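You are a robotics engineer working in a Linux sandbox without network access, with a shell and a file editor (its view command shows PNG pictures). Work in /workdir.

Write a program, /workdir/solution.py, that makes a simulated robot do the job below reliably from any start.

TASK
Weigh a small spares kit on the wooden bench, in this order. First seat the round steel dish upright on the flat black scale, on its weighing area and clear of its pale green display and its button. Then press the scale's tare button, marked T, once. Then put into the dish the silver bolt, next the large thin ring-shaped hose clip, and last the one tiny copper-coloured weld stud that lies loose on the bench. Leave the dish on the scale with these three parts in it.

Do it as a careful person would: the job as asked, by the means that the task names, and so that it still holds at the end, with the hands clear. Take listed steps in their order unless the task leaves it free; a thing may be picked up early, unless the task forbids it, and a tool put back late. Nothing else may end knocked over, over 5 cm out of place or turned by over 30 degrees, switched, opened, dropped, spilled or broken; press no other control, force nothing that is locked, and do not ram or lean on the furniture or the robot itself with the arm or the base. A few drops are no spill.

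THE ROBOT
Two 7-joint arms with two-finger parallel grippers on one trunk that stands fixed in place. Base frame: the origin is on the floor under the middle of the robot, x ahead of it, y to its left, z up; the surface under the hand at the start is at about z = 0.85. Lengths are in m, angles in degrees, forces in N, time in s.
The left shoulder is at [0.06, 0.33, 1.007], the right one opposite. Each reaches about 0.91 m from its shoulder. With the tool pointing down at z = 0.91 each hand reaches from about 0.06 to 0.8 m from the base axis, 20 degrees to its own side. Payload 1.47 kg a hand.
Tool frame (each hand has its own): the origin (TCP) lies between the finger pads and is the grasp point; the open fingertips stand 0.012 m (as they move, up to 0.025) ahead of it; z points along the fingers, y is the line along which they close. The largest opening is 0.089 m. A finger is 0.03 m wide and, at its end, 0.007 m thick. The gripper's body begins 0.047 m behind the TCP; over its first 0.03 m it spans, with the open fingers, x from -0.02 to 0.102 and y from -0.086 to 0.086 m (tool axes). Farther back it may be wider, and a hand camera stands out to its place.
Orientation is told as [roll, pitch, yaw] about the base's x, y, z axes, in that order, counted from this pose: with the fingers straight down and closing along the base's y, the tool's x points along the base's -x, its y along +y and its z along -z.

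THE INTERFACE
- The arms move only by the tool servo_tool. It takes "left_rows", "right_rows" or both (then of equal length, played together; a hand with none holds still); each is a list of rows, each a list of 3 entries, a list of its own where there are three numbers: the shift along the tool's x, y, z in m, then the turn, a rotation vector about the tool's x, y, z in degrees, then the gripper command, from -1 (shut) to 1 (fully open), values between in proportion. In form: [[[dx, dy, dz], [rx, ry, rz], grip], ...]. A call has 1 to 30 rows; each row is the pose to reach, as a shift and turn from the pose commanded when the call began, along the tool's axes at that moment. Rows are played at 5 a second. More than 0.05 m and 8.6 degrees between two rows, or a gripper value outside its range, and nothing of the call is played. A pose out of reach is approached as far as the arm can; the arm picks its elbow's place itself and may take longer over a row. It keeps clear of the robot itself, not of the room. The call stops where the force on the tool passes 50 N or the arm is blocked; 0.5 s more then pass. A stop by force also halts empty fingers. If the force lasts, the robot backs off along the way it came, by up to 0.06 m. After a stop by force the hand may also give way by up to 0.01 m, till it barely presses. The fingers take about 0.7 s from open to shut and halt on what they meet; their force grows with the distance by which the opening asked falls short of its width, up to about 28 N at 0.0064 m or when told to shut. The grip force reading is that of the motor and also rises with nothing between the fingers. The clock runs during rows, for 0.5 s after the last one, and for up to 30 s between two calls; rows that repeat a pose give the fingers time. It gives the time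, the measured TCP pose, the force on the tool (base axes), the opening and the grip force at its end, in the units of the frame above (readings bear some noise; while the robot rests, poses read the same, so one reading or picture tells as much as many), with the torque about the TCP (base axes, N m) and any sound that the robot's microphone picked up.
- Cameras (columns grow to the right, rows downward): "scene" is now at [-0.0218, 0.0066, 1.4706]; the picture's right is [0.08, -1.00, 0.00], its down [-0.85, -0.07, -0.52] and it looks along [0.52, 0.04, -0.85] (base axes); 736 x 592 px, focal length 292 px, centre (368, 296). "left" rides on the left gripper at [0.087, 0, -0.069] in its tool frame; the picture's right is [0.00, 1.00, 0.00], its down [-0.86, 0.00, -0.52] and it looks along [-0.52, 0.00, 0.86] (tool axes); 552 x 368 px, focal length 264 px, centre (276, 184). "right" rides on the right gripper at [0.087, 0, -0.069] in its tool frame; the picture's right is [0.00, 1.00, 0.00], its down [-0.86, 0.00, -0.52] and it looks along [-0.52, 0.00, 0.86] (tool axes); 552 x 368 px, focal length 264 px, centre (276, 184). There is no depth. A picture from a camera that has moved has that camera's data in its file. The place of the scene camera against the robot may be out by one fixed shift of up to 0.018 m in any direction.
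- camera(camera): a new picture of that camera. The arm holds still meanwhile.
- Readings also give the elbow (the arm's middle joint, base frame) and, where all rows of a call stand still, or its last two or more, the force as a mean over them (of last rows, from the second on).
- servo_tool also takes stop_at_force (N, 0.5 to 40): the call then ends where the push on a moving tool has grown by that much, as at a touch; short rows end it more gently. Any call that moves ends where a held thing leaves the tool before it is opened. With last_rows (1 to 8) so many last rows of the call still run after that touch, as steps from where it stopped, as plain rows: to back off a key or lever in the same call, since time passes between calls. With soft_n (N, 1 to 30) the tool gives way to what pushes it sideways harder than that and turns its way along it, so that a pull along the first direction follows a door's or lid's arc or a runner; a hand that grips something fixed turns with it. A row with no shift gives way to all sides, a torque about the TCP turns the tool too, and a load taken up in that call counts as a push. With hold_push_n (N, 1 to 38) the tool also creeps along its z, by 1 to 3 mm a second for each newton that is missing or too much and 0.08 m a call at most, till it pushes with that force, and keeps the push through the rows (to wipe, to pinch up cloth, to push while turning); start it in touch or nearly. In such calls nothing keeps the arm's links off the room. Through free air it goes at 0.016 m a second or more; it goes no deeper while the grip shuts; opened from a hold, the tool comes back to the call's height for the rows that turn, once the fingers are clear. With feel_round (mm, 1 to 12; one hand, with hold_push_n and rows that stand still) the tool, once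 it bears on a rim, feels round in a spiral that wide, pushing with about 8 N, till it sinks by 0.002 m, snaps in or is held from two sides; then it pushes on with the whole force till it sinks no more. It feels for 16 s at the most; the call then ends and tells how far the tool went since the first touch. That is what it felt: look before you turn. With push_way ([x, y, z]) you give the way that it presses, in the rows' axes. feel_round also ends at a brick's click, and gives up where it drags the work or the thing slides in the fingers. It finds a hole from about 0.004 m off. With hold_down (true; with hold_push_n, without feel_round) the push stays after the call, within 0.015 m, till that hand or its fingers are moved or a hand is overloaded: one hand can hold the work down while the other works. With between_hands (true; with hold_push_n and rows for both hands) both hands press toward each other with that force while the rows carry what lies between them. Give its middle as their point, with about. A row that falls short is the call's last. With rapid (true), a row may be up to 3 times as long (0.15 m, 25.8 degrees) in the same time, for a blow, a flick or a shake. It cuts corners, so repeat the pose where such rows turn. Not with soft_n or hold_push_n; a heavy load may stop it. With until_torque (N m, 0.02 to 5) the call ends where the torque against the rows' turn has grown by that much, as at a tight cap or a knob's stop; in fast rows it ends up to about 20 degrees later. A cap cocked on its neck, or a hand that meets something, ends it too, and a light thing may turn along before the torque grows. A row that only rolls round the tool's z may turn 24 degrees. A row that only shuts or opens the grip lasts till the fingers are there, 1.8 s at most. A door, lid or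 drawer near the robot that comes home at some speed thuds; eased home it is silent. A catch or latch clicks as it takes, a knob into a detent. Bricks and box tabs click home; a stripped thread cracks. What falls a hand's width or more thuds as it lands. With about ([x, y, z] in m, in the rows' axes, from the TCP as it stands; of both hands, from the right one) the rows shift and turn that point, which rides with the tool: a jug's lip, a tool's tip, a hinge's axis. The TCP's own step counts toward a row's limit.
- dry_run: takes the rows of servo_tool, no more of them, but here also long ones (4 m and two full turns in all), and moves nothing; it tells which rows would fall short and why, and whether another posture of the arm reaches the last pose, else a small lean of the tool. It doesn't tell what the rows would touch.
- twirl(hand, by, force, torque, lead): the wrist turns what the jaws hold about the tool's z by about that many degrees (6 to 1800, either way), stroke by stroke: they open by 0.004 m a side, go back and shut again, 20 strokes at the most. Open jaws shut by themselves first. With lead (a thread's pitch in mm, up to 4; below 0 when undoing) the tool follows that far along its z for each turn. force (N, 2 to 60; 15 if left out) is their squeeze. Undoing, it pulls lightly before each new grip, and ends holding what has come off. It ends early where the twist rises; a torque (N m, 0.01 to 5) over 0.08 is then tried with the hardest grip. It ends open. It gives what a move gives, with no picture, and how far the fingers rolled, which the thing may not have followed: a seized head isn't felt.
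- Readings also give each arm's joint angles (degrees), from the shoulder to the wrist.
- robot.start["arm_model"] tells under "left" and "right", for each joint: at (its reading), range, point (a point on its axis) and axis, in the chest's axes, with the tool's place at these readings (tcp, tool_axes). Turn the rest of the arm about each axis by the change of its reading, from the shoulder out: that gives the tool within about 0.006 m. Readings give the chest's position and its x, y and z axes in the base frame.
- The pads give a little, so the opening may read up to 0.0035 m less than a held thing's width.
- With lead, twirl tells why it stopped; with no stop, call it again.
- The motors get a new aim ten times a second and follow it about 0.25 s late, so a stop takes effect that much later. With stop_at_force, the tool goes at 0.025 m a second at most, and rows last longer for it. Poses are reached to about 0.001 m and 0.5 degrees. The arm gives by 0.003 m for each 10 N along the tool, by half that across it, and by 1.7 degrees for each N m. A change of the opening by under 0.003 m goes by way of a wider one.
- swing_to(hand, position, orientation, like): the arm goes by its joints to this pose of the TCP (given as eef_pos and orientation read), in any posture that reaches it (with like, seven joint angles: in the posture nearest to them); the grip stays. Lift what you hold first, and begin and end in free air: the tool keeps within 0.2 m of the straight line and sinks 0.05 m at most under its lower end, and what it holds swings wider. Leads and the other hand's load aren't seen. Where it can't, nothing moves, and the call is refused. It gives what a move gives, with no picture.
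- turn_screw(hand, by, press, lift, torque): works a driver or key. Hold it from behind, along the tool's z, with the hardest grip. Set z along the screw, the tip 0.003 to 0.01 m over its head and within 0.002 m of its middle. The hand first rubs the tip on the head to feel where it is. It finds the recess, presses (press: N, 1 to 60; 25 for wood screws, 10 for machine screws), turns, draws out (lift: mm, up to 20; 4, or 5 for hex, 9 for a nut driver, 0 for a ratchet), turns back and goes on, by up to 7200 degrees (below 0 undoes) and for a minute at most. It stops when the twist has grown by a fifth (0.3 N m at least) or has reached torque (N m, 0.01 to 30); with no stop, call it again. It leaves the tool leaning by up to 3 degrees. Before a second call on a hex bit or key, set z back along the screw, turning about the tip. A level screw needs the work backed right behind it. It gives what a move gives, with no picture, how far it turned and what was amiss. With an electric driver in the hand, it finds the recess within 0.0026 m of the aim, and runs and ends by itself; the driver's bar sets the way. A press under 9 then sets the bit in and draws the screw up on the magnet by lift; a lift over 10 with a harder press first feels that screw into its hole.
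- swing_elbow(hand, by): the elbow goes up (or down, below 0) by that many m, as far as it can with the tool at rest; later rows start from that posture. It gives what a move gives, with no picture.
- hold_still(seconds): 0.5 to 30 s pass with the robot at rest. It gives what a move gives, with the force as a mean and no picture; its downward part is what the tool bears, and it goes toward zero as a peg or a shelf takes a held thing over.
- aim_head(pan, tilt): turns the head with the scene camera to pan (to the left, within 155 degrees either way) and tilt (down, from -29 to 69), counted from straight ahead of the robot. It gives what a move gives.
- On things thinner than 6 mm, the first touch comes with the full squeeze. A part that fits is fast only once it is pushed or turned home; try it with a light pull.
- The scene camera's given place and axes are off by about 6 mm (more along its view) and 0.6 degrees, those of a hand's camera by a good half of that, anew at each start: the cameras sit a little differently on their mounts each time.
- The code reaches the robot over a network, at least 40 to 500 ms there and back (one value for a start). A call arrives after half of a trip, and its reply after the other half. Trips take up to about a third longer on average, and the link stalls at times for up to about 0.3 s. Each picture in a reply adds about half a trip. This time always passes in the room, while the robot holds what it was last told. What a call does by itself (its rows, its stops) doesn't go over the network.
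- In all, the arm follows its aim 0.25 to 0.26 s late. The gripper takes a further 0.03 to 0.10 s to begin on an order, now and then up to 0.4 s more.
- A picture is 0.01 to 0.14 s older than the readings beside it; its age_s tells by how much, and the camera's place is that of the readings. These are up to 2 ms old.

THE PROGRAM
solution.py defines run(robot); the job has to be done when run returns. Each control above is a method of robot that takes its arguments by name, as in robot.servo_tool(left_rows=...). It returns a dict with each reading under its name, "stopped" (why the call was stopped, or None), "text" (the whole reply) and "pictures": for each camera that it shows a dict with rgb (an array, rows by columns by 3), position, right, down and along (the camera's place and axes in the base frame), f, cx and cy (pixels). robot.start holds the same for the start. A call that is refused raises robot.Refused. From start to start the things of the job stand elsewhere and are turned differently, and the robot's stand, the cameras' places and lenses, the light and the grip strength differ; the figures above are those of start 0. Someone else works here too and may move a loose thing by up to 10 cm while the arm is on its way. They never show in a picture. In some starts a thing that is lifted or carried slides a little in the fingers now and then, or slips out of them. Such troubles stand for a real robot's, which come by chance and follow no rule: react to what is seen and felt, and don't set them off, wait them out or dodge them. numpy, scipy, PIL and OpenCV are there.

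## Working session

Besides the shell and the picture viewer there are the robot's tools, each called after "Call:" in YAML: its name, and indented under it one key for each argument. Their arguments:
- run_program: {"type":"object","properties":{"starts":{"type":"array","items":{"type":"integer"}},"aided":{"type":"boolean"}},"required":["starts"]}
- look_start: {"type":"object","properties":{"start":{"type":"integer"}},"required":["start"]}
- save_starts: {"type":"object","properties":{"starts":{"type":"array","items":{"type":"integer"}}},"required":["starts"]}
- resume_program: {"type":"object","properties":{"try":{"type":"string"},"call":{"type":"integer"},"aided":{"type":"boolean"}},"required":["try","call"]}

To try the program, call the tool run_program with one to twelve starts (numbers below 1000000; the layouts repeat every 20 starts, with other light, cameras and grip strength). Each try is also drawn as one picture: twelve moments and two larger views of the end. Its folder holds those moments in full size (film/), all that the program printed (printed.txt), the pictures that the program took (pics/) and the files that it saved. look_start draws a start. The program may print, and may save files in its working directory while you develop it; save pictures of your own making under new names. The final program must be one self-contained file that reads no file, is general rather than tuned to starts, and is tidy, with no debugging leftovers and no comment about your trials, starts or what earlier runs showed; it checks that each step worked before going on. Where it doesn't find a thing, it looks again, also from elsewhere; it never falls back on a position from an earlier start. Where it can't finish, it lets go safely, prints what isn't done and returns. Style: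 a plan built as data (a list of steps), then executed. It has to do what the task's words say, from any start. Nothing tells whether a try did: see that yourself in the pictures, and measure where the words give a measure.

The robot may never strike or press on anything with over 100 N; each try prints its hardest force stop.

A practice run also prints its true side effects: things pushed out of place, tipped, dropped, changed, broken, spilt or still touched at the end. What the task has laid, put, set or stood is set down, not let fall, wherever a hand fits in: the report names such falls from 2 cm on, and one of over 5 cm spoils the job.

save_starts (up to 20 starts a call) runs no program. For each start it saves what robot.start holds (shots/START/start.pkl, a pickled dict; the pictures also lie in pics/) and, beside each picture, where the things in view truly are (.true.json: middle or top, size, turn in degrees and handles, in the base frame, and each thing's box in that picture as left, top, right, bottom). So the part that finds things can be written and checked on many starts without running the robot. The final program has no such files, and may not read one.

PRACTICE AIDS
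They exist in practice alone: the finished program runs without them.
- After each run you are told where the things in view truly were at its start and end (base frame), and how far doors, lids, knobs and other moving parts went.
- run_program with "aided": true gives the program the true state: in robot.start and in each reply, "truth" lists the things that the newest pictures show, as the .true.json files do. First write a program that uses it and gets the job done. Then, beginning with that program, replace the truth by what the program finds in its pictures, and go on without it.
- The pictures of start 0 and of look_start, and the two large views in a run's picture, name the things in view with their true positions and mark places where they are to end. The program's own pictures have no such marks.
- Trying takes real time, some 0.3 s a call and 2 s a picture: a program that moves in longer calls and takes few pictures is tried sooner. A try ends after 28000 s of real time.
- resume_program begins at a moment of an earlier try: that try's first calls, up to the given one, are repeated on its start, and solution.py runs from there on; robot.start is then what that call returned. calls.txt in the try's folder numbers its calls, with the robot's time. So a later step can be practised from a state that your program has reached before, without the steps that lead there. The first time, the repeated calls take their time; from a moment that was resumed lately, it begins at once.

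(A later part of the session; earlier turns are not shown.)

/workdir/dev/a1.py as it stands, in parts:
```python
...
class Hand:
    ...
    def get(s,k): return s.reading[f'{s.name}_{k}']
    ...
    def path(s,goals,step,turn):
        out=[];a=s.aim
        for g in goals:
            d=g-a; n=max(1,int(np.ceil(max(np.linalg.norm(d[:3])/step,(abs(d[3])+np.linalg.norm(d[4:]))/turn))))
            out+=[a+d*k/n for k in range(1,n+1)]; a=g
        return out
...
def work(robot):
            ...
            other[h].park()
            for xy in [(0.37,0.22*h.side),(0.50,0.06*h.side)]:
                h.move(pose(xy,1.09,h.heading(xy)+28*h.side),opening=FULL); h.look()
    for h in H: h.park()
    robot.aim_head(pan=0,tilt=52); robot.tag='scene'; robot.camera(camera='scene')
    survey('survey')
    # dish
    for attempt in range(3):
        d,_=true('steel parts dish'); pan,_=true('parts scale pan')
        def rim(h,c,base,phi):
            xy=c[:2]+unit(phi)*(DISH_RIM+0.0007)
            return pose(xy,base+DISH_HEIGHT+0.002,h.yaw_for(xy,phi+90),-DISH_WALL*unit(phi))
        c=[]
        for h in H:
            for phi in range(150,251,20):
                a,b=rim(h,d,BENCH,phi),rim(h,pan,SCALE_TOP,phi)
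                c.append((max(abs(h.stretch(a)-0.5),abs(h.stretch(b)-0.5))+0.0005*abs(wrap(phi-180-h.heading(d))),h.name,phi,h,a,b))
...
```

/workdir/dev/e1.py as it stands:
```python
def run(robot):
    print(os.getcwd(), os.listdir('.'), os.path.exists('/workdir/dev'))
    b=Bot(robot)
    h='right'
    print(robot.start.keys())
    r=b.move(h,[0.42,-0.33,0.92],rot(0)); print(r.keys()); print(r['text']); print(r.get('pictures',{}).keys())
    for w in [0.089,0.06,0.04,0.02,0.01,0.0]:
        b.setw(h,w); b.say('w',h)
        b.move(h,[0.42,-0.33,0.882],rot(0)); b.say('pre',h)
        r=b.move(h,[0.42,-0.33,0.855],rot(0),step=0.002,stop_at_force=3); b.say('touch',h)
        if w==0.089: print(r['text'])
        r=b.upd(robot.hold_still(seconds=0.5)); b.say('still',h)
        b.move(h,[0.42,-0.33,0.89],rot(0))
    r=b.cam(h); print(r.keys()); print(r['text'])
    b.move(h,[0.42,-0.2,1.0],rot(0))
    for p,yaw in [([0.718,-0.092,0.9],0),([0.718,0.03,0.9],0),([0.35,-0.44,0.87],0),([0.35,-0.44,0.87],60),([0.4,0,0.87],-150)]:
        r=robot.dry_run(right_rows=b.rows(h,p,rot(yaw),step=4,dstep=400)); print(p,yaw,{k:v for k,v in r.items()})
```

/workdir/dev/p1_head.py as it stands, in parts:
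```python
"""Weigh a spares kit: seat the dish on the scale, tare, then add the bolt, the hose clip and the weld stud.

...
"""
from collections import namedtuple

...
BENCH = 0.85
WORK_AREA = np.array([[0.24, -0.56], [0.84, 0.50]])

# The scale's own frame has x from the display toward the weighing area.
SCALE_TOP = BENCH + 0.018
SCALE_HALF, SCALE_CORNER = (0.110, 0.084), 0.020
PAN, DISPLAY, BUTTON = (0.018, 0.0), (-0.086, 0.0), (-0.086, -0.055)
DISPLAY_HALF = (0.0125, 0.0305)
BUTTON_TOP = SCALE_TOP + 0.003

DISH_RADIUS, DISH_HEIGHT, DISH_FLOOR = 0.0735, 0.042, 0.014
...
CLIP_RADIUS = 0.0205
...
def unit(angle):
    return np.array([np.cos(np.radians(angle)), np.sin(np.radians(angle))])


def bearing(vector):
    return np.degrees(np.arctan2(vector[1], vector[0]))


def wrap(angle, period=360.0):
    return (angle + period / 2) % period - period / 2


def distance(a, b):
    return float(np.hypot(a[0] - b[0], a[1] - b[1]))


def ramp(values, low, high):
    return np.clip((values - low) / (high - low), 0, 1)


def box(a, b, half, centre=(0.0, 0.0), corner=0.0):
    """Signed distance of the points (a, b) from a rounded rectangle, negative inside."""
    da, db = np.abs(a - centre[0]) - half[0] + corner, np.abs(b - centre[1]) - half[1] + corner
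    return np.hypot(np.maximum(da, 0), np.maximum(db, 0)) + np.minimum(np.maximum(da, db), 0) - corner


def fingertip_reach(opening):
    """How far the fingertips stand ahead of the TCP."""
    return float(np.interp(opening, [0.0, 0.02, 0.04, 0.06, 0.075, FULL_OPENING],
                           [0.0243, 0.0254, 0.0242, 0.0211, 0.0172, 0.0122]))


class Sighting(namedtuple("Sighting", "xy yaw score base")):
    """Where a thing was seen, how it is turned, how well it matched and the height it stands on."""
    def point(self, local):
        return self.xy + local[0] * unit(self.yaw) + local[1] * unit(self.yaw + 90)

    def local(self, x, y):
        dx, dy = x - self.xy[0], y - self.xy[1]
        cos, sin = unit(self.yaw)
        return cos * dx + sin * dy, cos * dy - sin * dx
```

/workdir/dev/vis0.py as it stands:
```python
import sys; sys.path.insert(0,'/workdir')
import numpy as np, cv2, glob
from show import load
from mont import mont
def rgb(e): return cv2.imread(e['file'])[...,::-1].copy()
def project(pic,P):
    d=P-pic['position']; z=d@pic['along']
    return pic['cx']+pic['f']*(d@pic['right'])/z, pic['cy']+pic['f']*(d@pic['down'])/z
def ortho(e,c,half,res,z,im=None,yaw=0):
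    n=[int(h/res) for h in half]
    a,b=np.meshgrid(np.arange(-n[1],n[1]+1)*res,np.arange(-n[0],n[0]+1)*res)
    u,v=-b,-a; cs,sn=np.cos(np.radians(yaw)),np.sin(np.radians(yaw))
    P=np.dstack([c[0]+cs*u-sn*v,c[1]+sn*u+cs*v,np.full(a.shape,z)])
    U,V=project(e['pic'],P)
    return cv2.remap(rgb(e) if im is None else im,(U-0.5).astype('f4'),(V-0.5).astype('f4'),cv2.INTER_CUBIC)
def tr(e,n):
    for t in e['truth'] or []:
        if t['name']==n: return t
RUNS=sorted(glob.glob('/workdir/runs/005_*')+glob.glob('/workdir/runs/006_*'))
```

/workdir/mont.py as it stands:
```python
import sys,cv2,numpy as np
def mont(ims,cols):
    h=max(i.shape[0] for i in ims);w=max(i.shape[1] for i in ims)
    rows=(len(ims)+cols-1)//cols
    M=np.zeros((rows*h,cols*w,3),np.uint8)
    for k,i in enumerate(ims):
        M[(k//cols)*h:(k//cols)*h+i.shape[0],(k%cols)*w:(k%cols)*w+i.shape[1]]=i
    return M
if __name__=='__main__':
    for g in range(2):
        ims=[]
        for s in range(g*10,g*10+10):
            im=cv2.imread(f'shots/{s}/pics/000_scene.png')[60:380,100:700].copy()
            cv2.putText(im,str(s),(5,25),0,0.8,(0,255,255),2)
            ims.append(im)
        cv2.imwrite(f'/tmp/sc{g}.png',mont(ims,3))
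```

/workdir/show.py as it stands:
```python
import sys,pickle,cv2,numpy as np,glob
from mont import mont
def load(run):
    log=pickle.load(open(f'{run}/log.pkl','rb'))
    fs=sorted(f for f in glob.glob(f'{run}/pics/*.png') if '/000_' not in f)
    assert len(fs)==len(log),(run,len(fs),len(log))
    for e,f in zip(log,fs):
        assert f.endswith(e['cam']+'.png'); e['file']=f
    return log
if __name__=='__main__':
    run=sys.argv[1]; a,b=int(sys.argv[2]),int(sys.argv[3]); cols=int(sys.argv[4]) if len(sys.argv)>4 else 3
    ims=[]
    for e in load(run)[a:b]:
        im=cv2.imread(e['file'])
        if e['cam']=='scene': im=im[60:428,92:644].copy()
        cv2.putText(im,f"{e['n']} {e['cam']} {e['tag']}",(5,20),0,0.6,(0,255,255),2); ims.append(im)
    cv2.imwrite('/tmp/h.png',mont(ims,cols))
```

```bash
cd /workdir && python3 - <<'E'
import re
h=open('dev/p1_head.py').read()
h=h.replace('''# The scale's own frame has x from the display toward the weighing area.
SCALE_TOP = BENCH + 0.018
SCALE_HALF, SCALE_CORNER = (0.110, 0.084), 0.020
PAN, DISPLAY, BUTTON = (0.018, 0.0), (-0.086, 0.0), (-0.086, -0.055)
DISPLAY_HALF = (0.0125, 0.0305)
BUTTON_TOP = SCALE_TOP + 0.003
''','''# The scale's own frame has its origin in the middle of the display and x toward the weighing area.
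SCALE_TOP = BENCH + 0.018
BUTTON_TOP = SCALE_TOP + 0.003
PAN, BUTTON = np.array([0.104, 0.0]), np.array([0.0, -0.055])
DISPLAY_HALF = np.array([0.0125, 0.0305])
''')
h=h.replace('''def fingertip_reach(opening):''','''def scale_outline(a, b):
    """Signed distance from the scale's outline, in the scale's frame."""
    return box(a, b, (0.110, 0.084), (0.086, 0.0), corner=0.020)


def fingertip_reach(opening):''')
open('dev/p1_head.py','w').write(h)
E
cat > dev/p2_vision.py <<'E'


# ---------------------------------------------------------------- pictures

HAND_CAMERA = {"position": np.array([0.087, 0.0, -0.069]), "right": np.array([0.0, 1.0, 0.0]),
               "down": np.array([-0.856, 0.0, -0.517]), "along": np.array([-0.517, 0.0, 0.856])}


def project(camera, points):
    """Column, row and depth of points in a camera's picture."""
    offsets = points - camera["position"]
    depth = offsets @ camera["along"]
    zoom = camera["f"] / np.maximum(depth, 1e-3)
    return (camera["cx"] - 0.5 + zoom * (offsets @ camera["right"]),
            camera["cy"] - 0.5 + zoom * (offsets @ camera["down"]), depth)


class View:
    """A hand camera's picture, with maps of how each pixel's colour differs from the bench's wood."""

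    def __init__(self, picture, opening):
        self.camera = picture
        self.rgb = np.asarray(picture["rgb"], np.float32)
        self.seen = self.past_fingers(opening)
        logs = np.log(cv2.GaussianBlur(self.rgb, (0, 0), 0.6) + 8)
        red_green, green_blue = logs[..., 0] - logs[..., 1], logs[..., 1] - logs[..., 2]
        warmth = red_green + green_blue
        wood = self.wood_pixels(warmth)
        grey = 1 - warmth / max(np.median(warmth[wood]), 0.2)
        red = red_green - green_blue * np.median(red_green[wood]) / max(np.median(green_blue[wood]), 0.1)
        light = logs[..., 1] - np.percentile(logs[..., 1][wood], 75)
        self.maps = {"grey": grey, "red": red, "light": light}

    def past_fingers(self, opening):
        seen = np.ones(self.rgb.shape[:2], np.uint8)
        outline = [(-0.002, 0.002), (0.010, 0.002), (-0.002, -0.06), (0.04, -0.065)]
        for side in (1, -1):
            corners = np.array([(x, side * (opening / 2 + y), fingertip_reach(opening) + z)
                                for x in (-0.018, 0.018) for y, z in outline])
            columns, rows, _ = project({**self.camera, **HAND_CAMERA}, corners)
            cv2.fillConvexPoly(seen, cv2.convexHull(np.c_[columns, rows].astype(np.int32)), 0)
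        return seen

    def wood_pixels(self, warmth):
        """Rows and columns of a sample of the warm-coloured pixels that show the middle of the bench."""
        sheet = Sheet(self, (0.6, 0.0), (0.22, 0.45), 0.004, BENCH)
        rows, columns = (np.round(index[sheet.seen]).astype(int) for index in (sheet.rows, sheet.columns))
        warm = warmth[rows, columns] > 0.22
        if warm.sum() < 100:
            return np.nonzero(warmth >= np.percentile(warmth, 80))
        return rows[warm], columns[warm]

    def points(self, height):
        """For each pixel, the x and y at which its ray meets a level plane."""
        camera = self.camera
        rows, columns = np.indices(self.seen.shape) + 0.5
        rays = (camera["f"] * camera["along"] + (columns - camera["cx"])[..., None] * camera["right"]
                + (rows - camera["cy"])[..., None] * camera["down"])
        lengths = (height - camera["position"][2]) / np.minimum(rays[..., 2], -1e-3)
        return (camera["position"][k] + lengths * rays[..., k] for k in (0, 1))

    def without(self, scale):
        """This view with the scale's black counting as bare bench, so that a part on or by it stands out."""
        black = np.any([scale_outline(*scale.local(*self.points(z))) < 0.004 for z in (BENCH, SCALE_TOP)], 0)
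        if not black.any():
            return self
        lighter = ramp(self.maps["light"] - np.percentile(self.maps["light"][black], 20), 0.4, 0.9)
        other = copy(self)
        other.maps = {**self.maps, "grey": self.maps["grey"] * np.where(black, lighter, 1)}
        return other


class Sheet:
    """A view laid flat on a level plane. Rows run along the direction yaw, columns to the left of it."""

    def __init__(self, view, centre, half, cell, height, yaw=0.0):
        self.view, self.cell = view, cell
        a, b = np.meshgrid(*(np.arange(-round(h / cell), round(h / cell) + 1) * cell for h in half), indexing="ij")
        cos, sin = unit(yaw)
        self.x, self.y = centre[0] + cos * a - sin * b, centre[1] + sin * a + cos * b
        columns, rows, depth = project(view.camera, np.dstack([self.x, self.y, np.full(a.shape, height)]))
        self.columns, self.rows = columns.astype(np.float32), rows.astype(np.float32)
        self.seen = (cv2.remap(view.seen, self.columns, self.rows, cv2.INTER_NEAREST) > 0) & (depth > 0.02)

    def sample(self, image):
        return cv2.remap(image.astype(np.float32), self.columns, self.rows, cv2.INTER_LINEAR,
                         borderMode=cv2.BORDER_REPLICATE)

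    def raw(self, name):
        return self.sample(self.view.maps[name])

    def blur(self, image, sigma):
        return cv2.GaussianBlur(image, (0, 0), sigma / self.cell)

    def layer(self, name):
        """Evidence from 0 to 1 for one kind of surface; 0.5 where the view shows nothing."""
        if name == "edge":
            return self.edges() * self.seen[..., None]
        evidence = {"steel": lambda: ramp(self.raw("grey"), 0.3, 0.65),
                    "bare": lambda: ramp(self.raw("grey"), 0.65, 0.3) * ramp(self.raw("red"), 0.16, 0.08),
                    "bright": lambda: ramp(self.raw("light"), -0.6, -0.2),
                    "dark": lambda: ramp(self.raw("light"), -0.2, -0.6)}[name]()
        return np.where(self.seen, evidence, 0.5).astype(np.float32)

    def edges(self):
        """Edge strength from 0 to 1, as a vector at twice the angle of the edge's normal."""
        along = across = power = 0
        for name, gain in (("light", 1.0), ("grey", 2.0)):
            da, db = np.gradient(gain * self.raw(name), self.cell / 0.001)
            along, across, power = along + da * da - db * db, across + 2 * da * db, power + da * da + db * db
        along, across, power = (self.blur(image, 0.0008) for image in (along, across, power))
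        return np.dstack([along, across]) / (power + 0.06 ** 2)[..., None]


# ---------------------------------------------------------------- shapes

# A stencil lists, for points (a, b) in a thing's own frame, which layer is expected where.
# The band is how far to either side of an outline the evidence is gathered.

def between(values, low, high):
    return (values > low) & (values <= high)


def scale_stencil(a, b, band):
    front, display = np.where(a < 0.05, scale_outline(a, b), np.inf), box(a, b, DISPLAY_HALF)
    return [("steel", between(front, -band, 0)), ("bare", between(front, 0, band)),
            ("bright", between(display, -0.005, 0)), ("dark", between(display, 0, min(band, 0.01)))]


def dish_stencil(a, b, band):
    rim = np.hypot(a, b) - DISH_RADIUS
    return [("steel", rim < 0), ("steel", between(rim, -band, 0)), ("edge", np.abs(rim) < 0.001)]


def bolt_stencil(a, b, band):
    shank, head = box(a, b, (0.025, 0.005), (-0.004, 0)), box(a, b, (0.004, 0.009), (0.025, 0))
    around = between(np.minimum(shank, head), 0.001, 0.001 + band)
    beyond = between(np.abs(a), 0.033, 0.039) & (np.abs(b) < 0.004)
    return [("steel", shank < 0), ("steel", head < 0), ("bare", around & (b > 0) & (a < 0.018)),
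            ("bare", around & (b < 0) & (a < 0.018)), ("bare", beyond & (a < 0)), ("bare", beyond & (a > 0))]


def clip_stencil(a, b, band):
    ring = np.hypot(a, b) - CLIP_RADIUS
    housing = box(a, b, (0.0035, 0.009), (0.025, 0))
    return [("edge", (np.abs(ring) < 0.001) & (a < 0.017)), ("steel", housing < 0), ("bare", ring < -0.008),
            ("bare", between(ring, 0.004, 0.004 + band) & (housing > 0.008))]


class Shape(namedtuple("Shape", "stencil radius height cell yaw_step band least_score")):
    """A thing that is found by matching its stencil at the height of its top."""

    def match(self, view, base, centre, half, cell, yaws, band):
        """For each place in a window: its x and y, the best score there and the yaw that gave it."""
        margin = int(np.ceil(self.radius / cell))
        sheet = Sheet(view, centre, [(round(h / cell) + margin) * cell for h in half], cell, base + self.height)
        x, y = np.mgrid[-margin:margin + 1, -margin:margin + 1] * cell
        normals = np.dstack([np.cos(2 * np.arctan2(y, x)), np.sin(2 * np.arctan2(y, x))])
        layers, scores = {}, []
        for yaw in yaws:
            cos, sin = unit(yaw)
            terms = []
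            for name, mask in self.stencil(cos * x + sin * y, cos * y - sin * x, band):
                if name not in layers:
                    layers[name] = sheet.layer(name).astype(np.float32)
                weights = (normals * mask[..., None] if name == "edge" else mask) / mask.sum()
                terms.append(cv2.matchTemplate(layers[name], weights.astype(np.float32), cv2.TM_CCORR))
            scores.append((np.mean(terms, 0) + np.min(terms, 0)) / 2)
        inner = np.s_[margin:-margin, margin:-margin]
        return sheet.x[inner], sheet.y[inner], np.max(scores, 0) * sheet.seen[inner], yaws[np.argmax(scores, 0)]

    def find(self, view, near, reach, base):
        """Sightings on a plane, best first: a coarse search, then a fine fit at each peak."""
        x, y, scores, yaws = self.match(view, base, *window(near, reach), self.cell,
                                        np.arange(0, 360, self.yaw_step), self.band)
        turns = np.linspace(-0.75, 0.75, 13) * self.yaw_step if self.yaw_step < 360 else np.zeros(1)
        found = []
        for peak in peaks(x, y, scores, self.least_score):
            fine_x, fine_y, fit, fine_yaws = self.match(view, base, (x[peak], y[peak]), (2.5 * self.cell,) * 2,
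                                                        min(self.cell / 2, 0.001), yaws[peak] + turns, 0.004)
            best = np.unravel_index(fit.argmax(), fit.shape)
            found.append(Sighting(np.array([fine_x[best], fine_y[best]]), fine_yaws[best], scores[peak], base))
        return found


class CopperSpeck(namedtuple("CopperSpeck", "height least_score")):
    """A thing that is found as a small blob, redder than the bare ground all round it."""

    def find(self, view, near, reach, base):
        centre, half = window(near, reach)
        sheet = Sheet(view, centre, half + 0.02, 0.0008, base + self.height)
        red = sheet.raw("red")
        around = between(np.hypot(*np.mgrid[-22:23, -22:23]) * sheet.cell, 0.010, 0.017).astype(np.float32)
        core = sheet.blur(red, 0.0015)
        contrast = core - cv2.dilate(core, around.astype(np.uint8))
        bare = cv2.filter2D(sheet.layer("bare"), -1, around / around.sum())
        scores = np.minimum(contrast, 0.1) * 10 * ramp(bare, 0.5, 0.9) * sheet.seen
        found = []
        for peak in peaks(sheet.x, sheet.y, scores + 0.01 * contrast, self.least_score):
            close = np.hypot(sheet.x - sheet.x[peak], sheet.y - sheet.y[peak]) < 0.012
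            weights = np.maximum(red[close] - core[peak] + 0.65 * contrast[peak], 0) + 1e-9
            points = np.c_[sheet.x[close], sheet.y[close]]
            spread, directions = np.linalg.eigh(np.cov(points.T, aweights=weights))
            if np.sqrt(spread[0]) < 0.0028:
                found.append(Sighting(np.average(points, 0, weights), bearing(directions[:, 1]), scores[peak], base))
        return found


def window(near, reach):
    """Centre and half size of the part of the work area to search."""
    low, high = np.clip([np.subtract(near, reach), np.add(near, reach)], *WORK_AREA)
    return (low + high) / 2, (high - low) / 2


def peaks(x, y, scores, least, apart=0.03, most=4):
    """Indices of the highest scores that lie well apart."""
    scores, found = scores.copy(), []
    while len(found) < most and scores.max() >= least:
        found.append(np.unravel_index(scores.argmax(), scores.shape))
        scores[np.hypot(x - x[found[-1]], y - y[found[-1]]) < apart] = -1
    return found


SCALE_SHAPE = Shape(scale_stencil, 0.112, SCALE_TOP - BENCH, 0.004, 8, 0.016, 0.62)
DISH_SHAPE = Shape(dish_stencil, 0.076, DISH_HEIGHT, 0.0015, 360, 0.010, 0.58)
BOLT_SHAPE = Shape(bolt_stencil, 0.040, 0.009, 0.002, 10, 0.006, 0.62)
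CLIP_SHAPE = Shape(clip_stencil, 0.034, 0.011, 0.0012, 20, 0.006, 0.62)
STUD_SHAPE = CopperSpeck(0.003, 0.25)


# ---------------------------------------------------------------- the display

DIGITS = [".####. ..##.. .####. .####. ...##. ###### .####. ###### .####. .####.",
          "##..## ####.. ##..## ##..## ..###. ##.... ##..## ....## ##..## ##..##",
          "##..## ..##.. ....## ....## ..###. ##.... ##.... ...##. ##..## ##..##",
          "##..## ..##.. ...##. ..###. .#.##. #####. #####. ...##. .####. ##..##",
          "##..## ..##.. ..##.. ...### .#.##. ##..## ##..## ..##.. ##..## .#####",
          "##..## ..##.. .##... ....## #..##. ....## ##..## ..##.. ##..## ....##",
          "##..## ..##.. ##.... ##..## ###### ##..## ##..## .##... ##..## ##..##",
          ".####. ###### ###### .####. ...##. .####. .####. .##... .####. .####."]
DIGIT_PIXELS = np.array([[[mark == "#" for mark in cells] for cells in row.split()] for row in DIGITS]).swapaxes(0, 1)


def fit_display(view, scale):
    """The scale placed exactly by its display's outline, or None if that is hidden or glared over."""
    sheet = Sheet(view, scale.xy, DISPLAY_HALF + 0.009, 0.0003, SCALE_TOP, scale.yaw)
    green = sheet.sample(view.rgb[..., 1])
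    lit = (green > np.mean(np.percentile(green, [20, 85]))) & sheet.seen
    lit = cv2.morphologyEx(lit.astype(np.uint8), cv2.MORPH_OPEN, np.ones((3, 3), np.uint8))
    outlines, _ = cv2.findContours(lit, cv2.RETR_EXTERNAL, cv2.CHAIN_APPROX_NONE)
    if not outlines:
        return None
    inside = cv2.fillConvexPoly(np.zeros_like(lit), cv2.convexHull(max(outlines, key=cv2.contourArea)), 1) > 0
    points = np.c_[sheet.x[inside], sheet.y[inside]]
    spread, directions = np.linalg.eigh(np.cov(points.T))
    if np.abs(np.sqrt(3 * spread) - DISPLAY_HALF).max() > 0.0012:
        return None
    return scale._replace(xy=points.mean(0), yaw=scale.yaw + wrap(bearing(directions[:, 0]) - scale.yaw, 180))


def read_display(view, scale):
    """The grams shown, or None if the marks before the unit are not clear digits."""
    sheet = Sheet(view, scale.xy, DISPLAY_HALF - 0.0018, 0.0003, SCALE_TOP, scale.yaw + 180)
    green = sheet.sample(view.rgb[..., 1])
    paper = cv2.dilate(green, np.ones((25, 25), np.uint8))
    ink = 1 - green / paper
    ink /= np.percentile(ink, 97)
    boxes = cv2.connectedComponentsWithStats((ink > 0.6).astype(np.uint8))[2][1:]
    digits = ""
    for left, top, width, height, _ in sorted(b.tolist() for b in boxes if b[4] > 60)[:-1]:
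        mark = cv2.resize(ink[top:top + height, left:left + width], (6, 8), interpolation=cv2.INTER_AREA)
        likeness = [np.corrcoef(mark.ravel(), pixels.ravel())[0, 1] for pixels in DIGIT_PIXELS]
        if max(likeness) < 0.6 or width > height:
            return None
        digits += str(np.argmax(likeness))
    return int(digits) if digits else None
E
sed -i 's/^from collections import namedtuple/from collections import namedtuple\nfrom copy import copy/' dev/p1_head.py
cat > dev/evalv.py <<'E'
import sys,time; sys.path.insert(0,'/workdir/dev')
from vis0 import *
exec(open('/workdir/dev/p1_head.py').read()+open('/workdir/dev/p2_vision.py').read())
cv2.setNumThreads(1)
def mk(e): return View({**e['pic'],'rgb':rgb(e)},e['width'])
def visible(v,c,r):
    s=Sheet(v,c[:2],(r,r),r/6,c[2]); m=np.hypot(s.x-c[0],s.y-c[1])<=r
    return s.seen[m].mean()
def true_scale(e):
    t=tr(e,'parts scale') or e['known']['parts scale']; yaw=t['yaw']+90
    return Sighting(np.array(t['centre'][:2])-0.086*unit(yaw),yaw,1,BENCH)
K={'scale':('parts scale',0.04,0,360),'dish':('steel parts dish',0.07,0,1),'bolt':('bolt',0.02,180,180),'clip':('hose clip',0.025,90,360),'stud':('weld stud',0.008,0,180)}
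SH={'scale':SCALE_SHAPE,'dish':DISH_SHAPE,'bolt':BOLT_SHAPE,'clip':CLIP_SHAPE,'stud':STUD_SHAPE}
def detect(kind,v,base):
    near=v.camera['position'][:2]+0.2*v.camera['along'][:2]
    return SH[kind]._replace(least_score=0.1 if kind=='stud' else 0.4).find(v,near,0.32,base)
def one(a):
    kind,r,tags=a; name,rad,off,per=K[kind]; out=[]
    for i,e in enumerate(load(r)):
        if e['cam']=='scene' or not any(e['tag']==t or (t.endswith('*') and e['tag'].startswith(t[:-1])) for t in tags): continue
        v=mk(e); t=tr(e,name) or e['known'].get(name)
        if t is None: continue
        c=np.array(t['centre']); base=SCALE_TOP if kind=='dish' and c[2]>0.885 else BENCH
        if kind=='scale': c[:2]=true_scale(e).xy; c[2]=SCALE_TOP
        if kind in('bolt','clip','stud'): v=v.without(true_scale(e))
        if kind in('bolt','clip','stud') and c[2]>0.865: vis=0
        else: vis=visible(v,c,rad)
        t0=time.time(); f=detect(kind,v,base); dt=time.time()-t0
        hit=[s for s in f if distance(s.xy,c)<0.018]; fp=[s for s in f if distance(s.xy,c)>=0.018 and (kind not in('scale','dish') or distance(s.xy,c)>0.05)]
        h=hit[0] if hit else None; g='-'
        if h and kind=='scale':
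            h2=fit_display(v,h); g=read_display(v,h2) if h2 else 'nofit'; h=h2 or h
        out.append(dict(r=r.split('/')[-1],i=i,tag=e['tag'],vis=vis,rng=np.linalg.norm(c-e['pic']['position']),score=h.score if h else 0,err=(h.xy-c[:2]) if h else None,g=g,
             dyaw=wrap(h.yaw-t['yaw']-off-(90 if kind=='scale' else 0),per) if h else None,fp=fp[0] if fp else None,dt=dt))
    return out
if __name__=='__main__':
    from multiprocessing import Pool
    from collections import Counter
    kind=sys.argv[1]; tags=sys.argv[2].split(','); runs=sorted(sum([glob.glob('/workdir/runs/'+g+'_*') for g in sys.argv[3].split(',')],[])) if len(sys.argv)>3 else RUNS
    R=sum(Pool(2).map(one,[(kind,r,tags) for r in runs]),[])
    for tag in sorted(set(x['tag'] for x in R)):
        X=[x for x in R if x['tag']==tag and x['vis']>0.85]
        if not X: continue
        H=[x for x in X if x['err'] is not None and x['g']!='nofit']
        sc=np.array([x['score'] for x in X]); er=np.array([np.hypot(*x['err']) for x in H] or [0])*1000; dy=np.abs([x['dyaw'] for x in H] or [0])
        print(f"{kind} {tag:16s} n={len(X)} score p0/10/50 {np.percentile(sc,[0,10,50]).round(2)} err mm p50/90/100 {np.percentile(er,[50,90,100]).round(1)} yaw {np.percentile(dy,[50,90,100]).round(1)} dt {np.mean([x['dt'] for x in X]):.2f}",dict(Counter(x['g'] for x in X)) if kind=='scale' else '')
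    print(' worst:',[(x['r'],x['i'],round(float(x['score']),2),round(float(x['rng']),2)) for x in sorted([x for x in R if x['vis']>0.85],key=lambda x:x['score'])[:5]])
    print(' false:',[(x['r'],x['i'],round(float(x['fp'].score),2),x['fp'].xy.round(2).tolist()) for x in sorted([x for x in R if x['fp']],key=lambda x:-x['fp'].score)[:6]])
E
python3 dev/evalv.py scale "survey,scale,dish seated,button,after*"; python3 dev/evalv.py bolt "survey,scale,bolt,bolt low,after tare"
```

```text
scale after bolt       n=5 score p0/10/50 [0.82 0.82 0.82] err mm p50/90/100 [2.4 2.6 2.6] yaw [0.1 0.3 0.4] dt 1.08 {42: 5}
scale after hose clip  n=6 score p0/10/50 [0.8  0.81 0.82] err mm p50/90/100 [2.2 3.  3.2] yaw [0.1 0.4 0.6] dt 1.12 {60: 6}
scale after tare       n=7 score p0/10/50 [0.8  0.81 0.83] err mm p50/90/100 [2.1 3.1 3.2] yaw [0.2 0.4 0.6] dt 1.06 {0: 7}
scale after weld stud  n=7 score p0/10/50 [0.8  0.8  0.84] err mm p50/90/100 [1.8 2.9 3.1] yaw [0.2 0.4 0.5] dt 1.12 {62: 7}
scale button           n=11 score p0/10/50 [0.81 0.82 0.83] err mm p50/90/100 [2.8 3.2 3.4] yaw [0.6 1.1 1.2] dt 1.05 {'nofit': 8, 300: 3}
scale dish seated      n=3 score p0/10/50 [0.8  0.8  0.81] err mm p50/90/100 [2.7 4.  4.3] yaw [0.  0.4 0.4] dt 1.07 {300: 3}
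scale scale            n=13 score p0/10/50 [0.83 0.84 0.87] err mm p50/90/100 [2.4 3.8 4.5] yaw [0.1 0.3 0.5] dt 1.11 {0: 13}
scale survey           n=36 score p0/10/50 [0.73 0.76 0.84] err mm p50/90/100 [ 3.5  6.3 10.8] yaw [0.2 1.  1.5] dt 1.13 {0: 25, 'nofit': 8, None: 3}
 worst: [('006_start1', 3, 0.73, 0.38), ('006_start4', 1, 0.74, 0.48), ('006_start10', 3, 0.75, 0.35), ('006_start6', 1, 0.76, 0.53), ('006_start4', 3, 0.76, 0.39)]
 false: [('006_start8', 12, 0.7, [0.55, -0.03]), ('006_start4', 12, 0.69, [0.53, -0.03]), ('006_start3', 15, 0.69, [0.58, -0.01]), ('006_start6', 12, 0.67, [0.64, -0.04]), ('006_start5', 2, 0.67, [0.49, 0.07]), ('006_start1', 15, 0.67, [0.52, -0.04])]
bolt bolt             n=12 score p0/10/50 [0.7  0.71 0.79] err mm p50/90/100 [ 3.9  5.5 12.4] yaw [ 1.9  5.  12.8] dt 0.82 
bolt bolt low         n=10 score p0/10/50 [0.7  0.74 0.77] err mm p50/90/100 [ 6.9  9.1 10.1] yaw [ 2.5  6.3 11. ] dt 0.85 
bolt survey           n=23 score p0/10/50 [0.   0.68 0.83] err mm p50/90/100 [4.6 6.5 8.4] yaw [2.  4.2 4.8] dt 0.86 
 worst: [('006_start5', 4, 0.0, 0.31), ('006_start10', 2, 0.66, 0.35), ('006_start5', 2, 0.68, 0.36), ('006_start6', 15, 0.7, 0.14), ('006_start6', 14, 0.7, 0.17)]
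 false: [('005_start2', 2, 0.83, [0.79, 0.02]), ('006_start7', 2, 0.82, [0.8, -0.06]), ('005_start0', 4, 0.76, [0.66, -0.18]), ('006_start3', 4, 0.75, [0.74, 0.01]), ('006_start10', 3, 0.74, [0.66, -0.23]), ('005_start2', 13, 0.74, [0.69, 0.1])]
```

```bash
cd /workdir && python3 dev/evalv.py clip "survey,scale,hose clip,hose clip low,after bolt"; python3 dev/evalv.py stud "survey,scale,weld stud,weld stud low,after hose clip"
```

```text
clip after bolt       n=1 score p0/10/50 [0.83 0.83 0.83] err mm p50/90/100 [7.9 7.9 7.9] yaw [179.5 179.5 179.5] dt 1.68 
clip hose clip        n=12 score p0/10/50 [0.81 0.83 0.86] err mm p50/90/100 [5.4 8.  8.7] yaw [178.  179.4 179.5] dt 1.71 
clip hose clip low    n=9 score p0/10/50 [0.86 0.87 0.89] err mm p50/90/100 [6.8 7.2 8.2] yaw [177.5 179.6 180. ] dt 1.78 
clip scale            n=2 score p0/10/50 [0.88 0.89 0.9 ] err mm p50/90/100 [7.6 9.2 9.6] yaw [179.2 179.4 179.5] dt 1.85 
clip survey           n=24 score p0/10/50 [0.66 0.79 0.83] err mm p50/90/100 [ 5.5  9.3 10.5] yaw [175.8 178.5 180. ] dt 1.71 
 worst: [('006_start6', 2, 0.66, 0.35), ('005_start2', 2, 0.73, 0.31), ('005_start2', 1, 0.79, 0.33), ('006_start7', 2, 0.79, 0.46), ('006_start5', 3, 0.8, 0.32)]
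 false: [('006_start1', 5, 0.66, [0.6, -0.2]), ('006_start4', 27, 0.66, [0.52, -0.16]), ('006_start1', 8, 0.65, [0.6, -0.2]), ('006_start1', 4, 0.63, [0.57, -0.3]), ('006_start4', 4, 0.63, [0.59, -0.3]), ('006_start8', 4, 0.63, [0.59, -0.29])]
stud after hose clip  n=3 score p0/10/50 [0.85 0.86 0.88] err mm p50/90/100 [2.2 2.2 2.2] yaw [5.7 5.9 6. ] dt 0.41 
stud scale            n=5 score p0/10/50 [0.42 0.53 1.  ] err mm p50/90/100 [2.6 4.1 4.4] yaw [ 6.8 11.5 14.1] dt 0.41 
stud survey           n=31 score p0/10/50 [0.31 0.53 0.86] err mm p50/90/100 [3.4 5.2 8.6] yaw [ 4.3  9.7 20.6] dt 0.36 
stud weld stud        n=11 score p0/10/50 [0.54 0.62 1.  ] err mm p50/90/100 [2.5 3.5 3.6] yaw [2.4 4.3 5.7] dt 0.34 
stud weld stud low    n=9 score p0/10/50 [0.78 0.88 1.  ] err mm p50/90/100 [2.2 3.6 3.7] yaw [0.9 5.6 8.1] dt 0.35 
 worst: [('006_start8', 3, 0.31, 0.44), ('006_start7', 1, 0.34, 0.46), ('006_start4', 5, 0.42, 0.25), ('006_start8', 4, 0.5, 0.33), ('005_start2', 3, 0.53, 0.41)]
 false: [('006_start9', 3, 0.87, [0.58, -0.12]), ('006_start5', 2, 0.77, [0.62, 0.32]), ('005_start2', 3, 0.75, [0.72, -0.18]), ('006_start6', 2, 0.74, [0.77, 0.39]), ('006_start8', 23, 0.72, [0.59, -0.29]), ('006_start6', 4, 0.69, [0.71, -0.32])]
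```

```bash
cd /workdir && cat > dev/crop.py <<'E'
import sys; sys.path.insert(0,'/workdir/dev')
from evalv import *
def crops(items,cols=6,half=0.06,out='/tmp/h.png'):
    ims=[]
    for kind,r,i,xy in items:
        e=load('/workdir/runs/'+r)[i]; v=mk(e); v=v.without(true_scale(e)) if kind in('bolt','clip','stud') else v
        if xy is None: xy=(tr(e,K[kind][0]) or e['known'][K[kind][0]])['centre'][:2]
        z=BENCH+SH[kind].height; res=half/130
        im=ortho(e,xy,(half,half),res,z)[...,::-1].copy(); n=im.shape[0]//2
        for s in SH[kind]._replace(least_score=0.2).find(v,xy,0.02,BENCH)[:1]:
            P=lambda p:(int(n-(p[1]-xy[1])/res),int(n-(p[0]-xy[0])/res))
            cv2.circle(im,P(s.xy),3,(0,255,0),1); cv2.line(im,P(s.point((0.012,0))),P(s.point((0.029,0))),(0,255,0),1)
            cv2.putText(im,f'{s.score:.2f}',(5,45),0,0.6,(0,255,0),2)
        cv2.putText(im,f'{kind} {r[4:]} {i}',(5,20),0,0.55,(0,255,255),2); ims.append(im)
    cv2.imwrite(out,mont(ims,cols))
if __name__=='__main__': crops(eval(sys.argv[1]))
E
python3 dev/crop.py "[('bolt','006_start5',4,None),('bolt','006_start10',2,None),('bolt','006_start6',14,None),('bolt','006_start6',15,None),('bolt','005_start0',4,(0.66,-0.18)),('bolt','006_start3',4,(0.74,0.01)),('bolt','006_start10',3,(0.66,-0.23)),('bolt','005_start2',13,(0.69,0.1)),('clip','006_start1',5,(0.6,-0.2)),('clip','006_start4',27,(0.52,-0.16)),('clip','006_start1',4,(0.57,-0.3)),('clip','006_start6',2,None),('stud','006_start9',3,(0.58,-0.12)),('stud','006_start5',2,(0.62,0.32)),('stud','005_start2',3,(0.72,-0.18)),('stud','006_start6',2,(0.77,0.39)),('stud','006_start8',23,(0.59,-0.29)),('stud','006_start8',3,None)]"
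```

```text
(no output)
```

View /tmp/h.png

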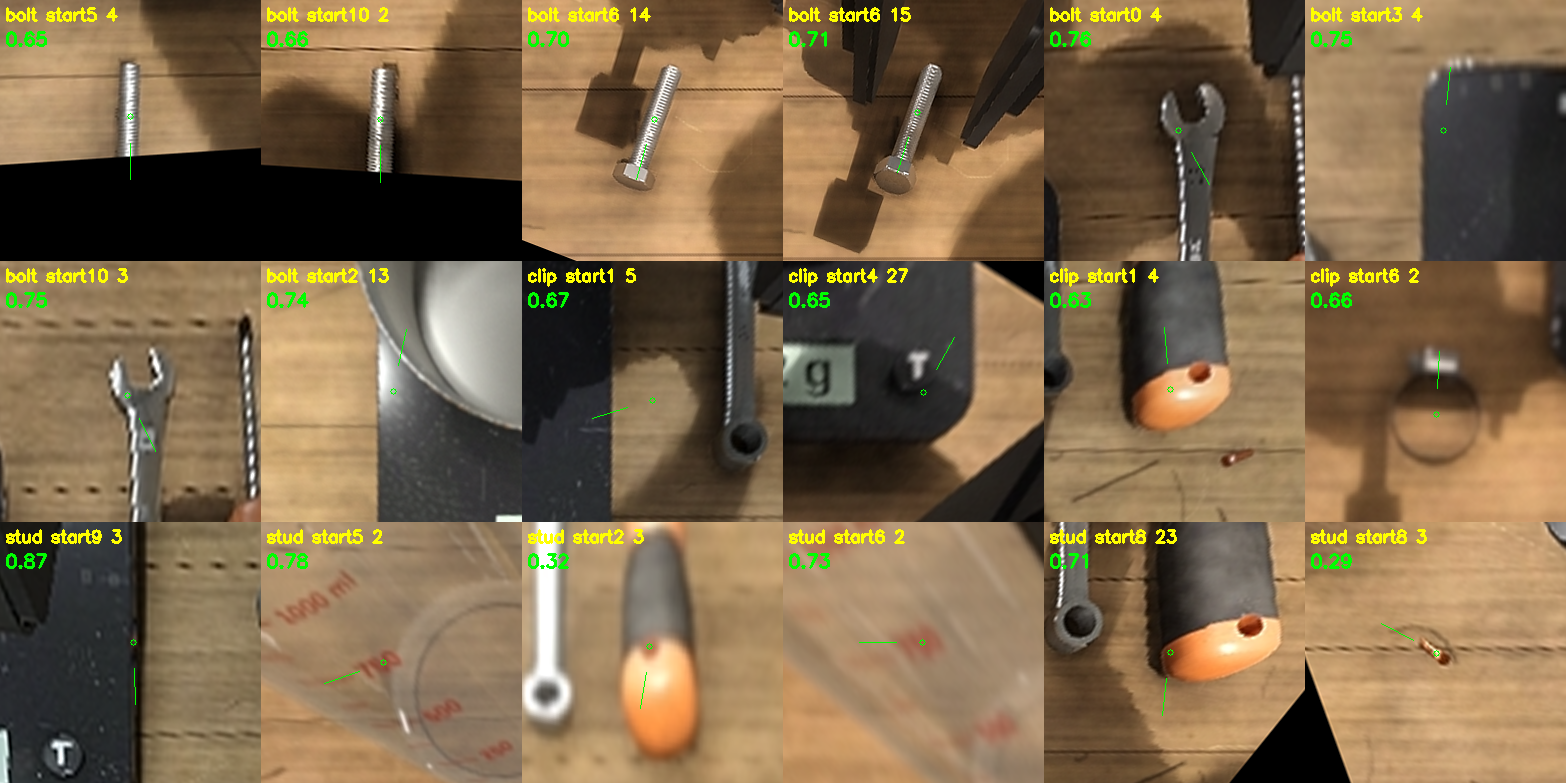

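```bash
cd /workdir && python3 - <<'E'
s=open('dev/p2_vision.py').read()
a=s.index('def bolt_stencil'); b=s.index('def clip_stencil')
s=s[:a]+s[b:]
a=s.index('class CopperSpeck'); b=s.index('def window')
s=s[:a]+'''def spread_of(sheet, inside, weights=None):
    """Middle, direction, length and width of a patch of a sheet, taken as a rectangle."""
    points = np.c_[sheet.x[inside], sheet.y[inside]]
    variances, directions = np.linalg.eigh(np.cov(points.T, aweights=weights))
    width, length = np.sqrt(12 * np.abs(variances))
    return np.average(points, 0, weights), bearing(directions[:, 1]), length, width


def disc(radius, cell):
    return cv2.getStructuringElement(cv2.MORPH_ELLIPSE, (2 * round(radius / cell) + 1,) * 2)


class SteelBar(namedtuple("SteelBar", "length width height least_score")):
    """A thing that is found as a slim steel patch of about its length and width."""

    def find(self, view, near, reach, base):
        centre, half = window(near, reach)
        sheet = Sheet(view, centre, half + 1.5 * self.length, 0.001, base + self.height)
        steel = sheet.layer("steel")
        solid = ((sheet.layer("bare") < 0.5) & sheet.seen).astype(np.uint8)
        solid = cv2.morphologyEx(solid, cv2.MORPH_CLOSE, disc(0.001, sheet.cell))
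        bulky = cv2.morphologyEx(solid | ~sheet.seen, cv2.MORPH_OPEN, disc(0.016, sheet.cell))
        slim = cv2.morphologyEx(solid & ~cv2.dilate(bulky, disc(0.002, sheet.cell)), cv2.MORPH_OPEN,
                                disc(0.001, sheet.cell))
        _, labels, boxes, _ = cv2.connectedComponentsWithStats(slim)
        found = []
        for label in np.nonzero(between(boxes[:, 4] * sheet.cell ** 2 / (self.length * self.width), 0.3, 2.0))[0]:
            xy, yaw, length, width = spread_of(sheet, labels == label)
            misfit = np.hypot(np.log(length / self.length) / 0.3, np.log(width / self.width) / 0.7)
            score = np.exp(-misfit ** 2) * ramp(steel[labels == label].mean(), 0.3, 0.7)
            if score >= self.least_score and np.all(np.abs(xy - centre) <= half):
                found.append(Sighting(xy, yaw, score, base))
                DBG.append((xy,length,width))
        return sorted(found, key=lambda sighting: -sighting.score)


class CopperSpeck(namedtuple("CopperSpeck", "height least_score")):
    """A thing that is found as a small blob, redder than the bare ground all round it."""

    def find(self, view, near, reach, base):
        centre, half = window(near, reach)
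        sheet = Sheet(view, centre, half + 0.02, 0.0008, base + self.height)
        red = sheet.raw("red")
        around = between(np.hypot(*np.mgrid[-22:23, -22:23]) * sheet.cell, 0.010, 0.017).astype(np.float32)
        core = sheet.blur(red, 0.0015)
        contrast = core - cv2.dilate(core, around.astype(np.uint8))
        bare = cv2.filter2D(sheet.layer("bare"), -1, around / around.sum())
        scores = np.minimum(contrast, 0.1) * 10 * ramp(bare, 0.5, 0.9) * sheet.seen
        found = []
        for peak in peaks(sheet.x, sheet.y, scores + 0.01 * contrast, self.least_score):
            close = np.hypot(sheet.x - sheet.x[peak], sheet.y - sheet.y[peak]) < 0.012
            weights = np.maximum(red[close] - core[peak] + 0.65 * contrast[peak], 0) + 1e-9
            xy, yaw, length, width = spread_of(sheet, close, weights)
            found.append(Sighting(xy, yaw, scores[peak], base))
            r=np.hypot(sheet.x - sheet.x[peak], sheet.y - sheet.y[peak]); ring=(r>0.01)&(r<0.017)&sheet.seen; wide=(r>0.01)&(r<0.03)&sheet.seen
            g=sheet.blur(sheet.raw('grey'),0.0015); l=sheet.blur(sheet.raw('light'),0.0015)
            DBG.append((xy,dict(c=contrast[peak],L=length*1000,W=width*1000,bare=bare[peak],gmed=np.median(g[ring]),gmax=g[ring].max(),gmin=g[ring].min(),dg=g[peak]-np.median(g[ring]),dl=l[peak]-np.median(l[ring]),l=l[peak],cw=core[peak]-core[wide].max(),rel=(core[wide].max()-np.median(core[wide]))/(core[peak]-np.median(core[wide])))))
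        return found

DBG=[]
'''+s[b:]
s=s.replace("BOLT_SHAPE = Shape(bolt_stencil, 0.040, 0.009, 0.002, 10, 0.006, 0.62)","BOLT_SHAPE = SteelBar(0.063, 0.012, 0.009, 0.4)")
open('dev/p2_vision.py','w').write(s)
E
cat > /tmp/f.py <<'E'
import sys; sys.path.insert(0,'/workdir/dev')
from evalv import *
import evalv
def job(r):
    out=[]
    for i,e in enumerate(load(r)):
        if e['cam']=='scene' or 'held' in e['tag']: continue
        sc=true_scale(e); v=mk(e).without(sc); near=v.camera['position'][:2]+0.2*v.camera['along'][:2]
        for kind in ('bolt','stud'):
            t=tr(e,K[kind][0]) or e['known'].get(K[kind][0]); DBG.clear()
            f=SH[kind]._replace(least_score=0.15).find(v,near,0.32,BENCH)
            for s in f:
                d=[x for x in DBG if np.allclose(x[0],s.xy)][0]
                if scale_outline(*sc.local(*s.xy))<0.004: continue
                true=t is not None and distance(t['centre'],s.xy)<0.02
                out.append((kind,true,r.split('/')[-1],i,e['tag'],float(s.score),s.xy.round(2).tolist(),d[1:],distance(s.xy,v.camera['position'])))
    return out
if __name__=='__main__':
    from multiprocessing import Pool; import pickle
    R=sum(Pool(2).map(job,RUNS),[]); pickle.dump(R,open('/tmp/f.pkl','wb'))
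    for tag in ('survey','bolt','bolt low'):
        X=np.array([[x[5],*x[7]] for x in R if x[0]=='bolt' and x[1] and x[4]==tag]); print(tag,len(X),np.percentile(X,[0,10,50,90,100],axis=0).T.round(3).tolist())
    for x in sorted([x for x in R if x[0]=='bolt' and not x[1]],key=lambda x:-x[5])[:12]: print(x[2:5],round(x[5],2),x[6],np.round(x[7],3),round(x[8],2))
    S=[x for x in R if x[0]=='stud']; keys=list(S[0][7][0])
    print(keys)
    X=np.array([[x[7][0][k] for k in keys] for x in S if x[1]]); print(len(X)); np.set_printoptions(suppress=True,linewidth=200); print(np.percentile(X,[0,5,50,95,100],axis=0).round(2))
    for x in sorted([x for x in S if not x[1]],key=lambda x:-x[5])[:26]: print(x[2][4:],x[3],round(x[5],2),x[6],np.array([x[7][0][k] for k in keys]).round(2))
E
python3 /tmp/f.py
```

```text
survey 22 [[0.21, 0.662, 0.875, 0.969, 0.985], [0.044, 0.053, 0.058, 0.062, 0.065], [0.008, 0.009, 0.011, 0.013, 0.014]]
bolt 11 [[0.668, 0.689, 0.869, 0.972, 0.99], [0.054, 0.056, 0.06, 0.064, 0.064], [0.008, 0.009, 0.01, 0.011, 0.013]]
bolt low 10 [[0.48, 0.616, 0.898, 0.949, 0.972], [0.055, 0.055, 0.063, 0.068, 0.069], [0.009, 0.009, 0.011, 0.013, 0.022]]
('006_start6', 23, 'after hose clip') 0.99 [0.73, -0.24] [0.062 0.011] 0.22
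('006_start9', 14, 'bolt') 0.99 [0.3, 0.15] [0.065 0.012] 0.11
('006_start1', 3, 'survey') 0.97 [0.27, -0.4] [0.064 0.014] 0.19
('005_start2', 10, 'dish seated') 0.95 [0.71, 0.11] [0.067 0.013] 0.19
('006_start6', 28, 'after weld stud') 0.95 [0.73, -0.24] [0.059 0.011] 0.22
('006_start3', 3, 'survey') 0.94 [0.27, -0.41] [0.061 0.01 ] 0.2
('006_start10', 24, 'weld stud') 0.94 [0.62, -0.29] [0.06  0.014] 0.44
('006_start5', 10, 'dish seated') 0.9 [0.62, -0.29] [0.068 0.014] 0.16
('006_start1', 28, 'weld stud low') 0.9 [0.6, -0.24] [0.066 0.015] 0.09
('006_start7', 10, 'dish seated') 0.89 [0.8, -0.25] [0.062 0.009] 0.31
('006_start6', 1, 'survey') 0.88 [0.33, 0.34] [0.057 0.011] 0.14
('006_start10', 19, 'hose clip') 0.87 [0.54, -0.24] [0.064 0.015] 0.25
['c', 'L', 'W', 'bare', 'gmed', 'gmax', 'gmin', 'dg', 'dl', 'l', 'cw', 'rel']
113
[[ 0.02  5.16  3.59  0.75 -0.34 -0.21 -0.55 -1.44 -1.03 -1.29 -0.09  0.13]
 [ 0.05  8.86  4.02  0.88 -0.21 -0.12 -0.4  -0.92 -0.67 -1.16  0.03  0.17]
 [ 0.1  12.95  5.09  1.   -0.05  0.09 -0.18 -0.46 -0.18 -0.47  0.08  0.32]
 [ 0.16 15.22  7.15  1.    0.11  0.26  0.    0.17  0.22 -0.04  0.16  0.8 ]
 [ 0.18 17.64  8.55  1.    0.21  0.32  0.09  0.37  0.41  0.08  0.18  1.58]]
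start1 2 1.0 [0.61, 0.39] [ 0.19  7.38  6.13  0.92  0.33  0.37  0.28 -0.46 -0.23 -0.25  0.16  0.24]
start1 2 1.0 [0.56, -0.28] [ 0.17 13.4   5.55  0.98 -0.13  0.34 -0.74 -1.33 -0.35 -1.02  0.17  0.37]
start1 3 1.0 [0.54, -0.34] [ 0.13 11.11  6.46  1.   -0.25 -0.19 -0.4  -0.59 -0.1  -0.78  0.08  0.56]
start2 6 0.94 [0.72, 0.5] [ 0.11 11.5   6.06  0.88  0.33  0.45 -0.01 -0.44 -0.26 -0.33  0.11  0.57]
start9 6 0.89 [0.58, -0.23] [ 0.12 11.32  1.73  0.85 -0.17  0.15 -0.3  -0.54 -1.62 -1.87  0.16  0.3 ]
start10 18 0.87 [0.51, -0.28] [ 0.1  13.67  6.72  0.85 -0.23  0.55 -1.14 -1.11 -0.57 -0.95  0.1   0.59]
start5 2 0.77 [0.62, 0.32] [ 0.12 11.79  6.24  0.81  0.33  0.56  0.06 -0.4  -0.3  -0.45  0.12  0.5 ]
start2 3 0.75 [0.72, -0.18] [ 0.08  6.54  5.33  0.9   0.13  0.48 -0.28 -0.18 -0.33 -0.21  0.05  0.61]
start6 2 0.74 [0.77, 0.39] [ 0.12 11.3   7.64  0.79  0.36  0.46  0.19 -0.35 -0.23 -0.36  0.12  0.52]
start8 23 0.72 [0.59, -0.29] [ 0.09 14.73  6.37  0.82 -0.2   0.65 -1.33 -1.31 -0.51 -1.04  0.09  0.61]
start6 4 0.69 [0.71, -0.32] [ 0.1   8.09  6.23  0.78 -0.08  0.68 -0.82 -0.91 -0.48 -0.56 -0.02  1.1 ]
start6 2 0.68 [0.7, 0.32] [ 0.11 10.13  6.7   0.77  0.39  0.44  0.25 -0.27 -0.21 -0.32  0.11  0.45]
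start2 23 0.64 [0.72, -0.18] [ 0.06  5.97  4.96  0.95  0.06  0.43 -0.35 -0.09 -0.36 -0.21  0.04  0.65]
start2 28 0.62 [0.68, -0.17] [ 0.09 13.97  5.43  0.79 -0.12  0.52 -1.22 -1.19 -0.59 -0.88  0.09  0.65]
start10 10 0.61 [0.52, -0.28] [ 0.07 14.49  4.17  0.85 -0.13  0.72 -1.37 -1.23 -0.47 -0.68 -0.27  2.44]
start8 4 0.59 [0.61, -0.32] [ 0.1   8.37  6.68  0.74 -0.14  0.79 -0.96 -1.06 -0.54 -0.54  0.01  0.97]
start6 5 0.59 [0.69, -0.29] [ 0.09 11.64  3.9   0.76 -0.26  0.49 -1.19 -0.87 -0.73 -1.21  0.09  0.65]
start0 6 0.59 [0.54, 0.44] [ 0.12 13.07  6.76  0.74  0.36  0.59 -0.02 -0.53 -0.27 -0.35  0.12  0.59]
start6 12 0.59 [0.72, -0.33] [ 0.1   9.25  6.29  0.73  0.02  0.7  -0.43 -0.94 -0.57 -0.53  0.09  0.55]
start6 5 0.58 [0.7, -0.33] [ 0.1   8.72  6.78  0.73 -0.04  0.69 -0.52 -1.15 -0.64 -0.67  0.06  0.7 ]
start6 10 0.57 [0.7, -0.25] [ 0.08  8.25  5.65  0.78 -0.02  0.7  -0.37  0.31 -1.05 -2.49  0.07  0.46]
start0 2 0.56 [0.51, -0.25] [ 0.1  12.64  6.74  0.73 -0.18  0.58 -1.11 -1.17 -0.59 -0.95  0.1   0.6 ]
start10 4 0.56 [0.51, -0.28] [ 0.08 14.05  5.92  0.78 -0.15  0.76 -1.35 -1.43 -0.41 -0.69 -0.25  2.19]
start10 18 0.55 [0.52, -0.32] [ 0.13  9.74  6.63  0.72 -0.01  0.73 -0.55 -1.24 -0.64 -0.6   0.12  0.53]
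start0 13 0.55 [0.51, -0.24] [ 0.1  14.6   6.46  0.72 -0.25  0.67 -1.3  -1.22 -0.55 -1.08  0.1   0.56]
start8 13 0.55 [0.59, -0.29] [ 0.07 15.54  6.34  0.8  -0.21  0.63 -1.33 -1.35 -0.47 -0.98  0.07  0.67]
```

```bash
cd /workdir && python3 - <<'E'
import pickle,sys
sys.path.insert(0,'dev')
from crop import *
R=pickle.load(open('/tmp/f.pkl','rb'))
B=[('bolt',x[2],x[3],x[6]) for x in sorted([x for x in R if x[0]=='bolt' and not x[1]],key=lambda x:-x[5])[:18]]
S=[('stud',x[2],x[3],x[6]) for x in sorted([x for x in R if x[0]=='stud' and not x[1]],key=lambda x:-x[5])[:6]]
crops(B+S,half=0.07)
E
```

```text
(no output)
```

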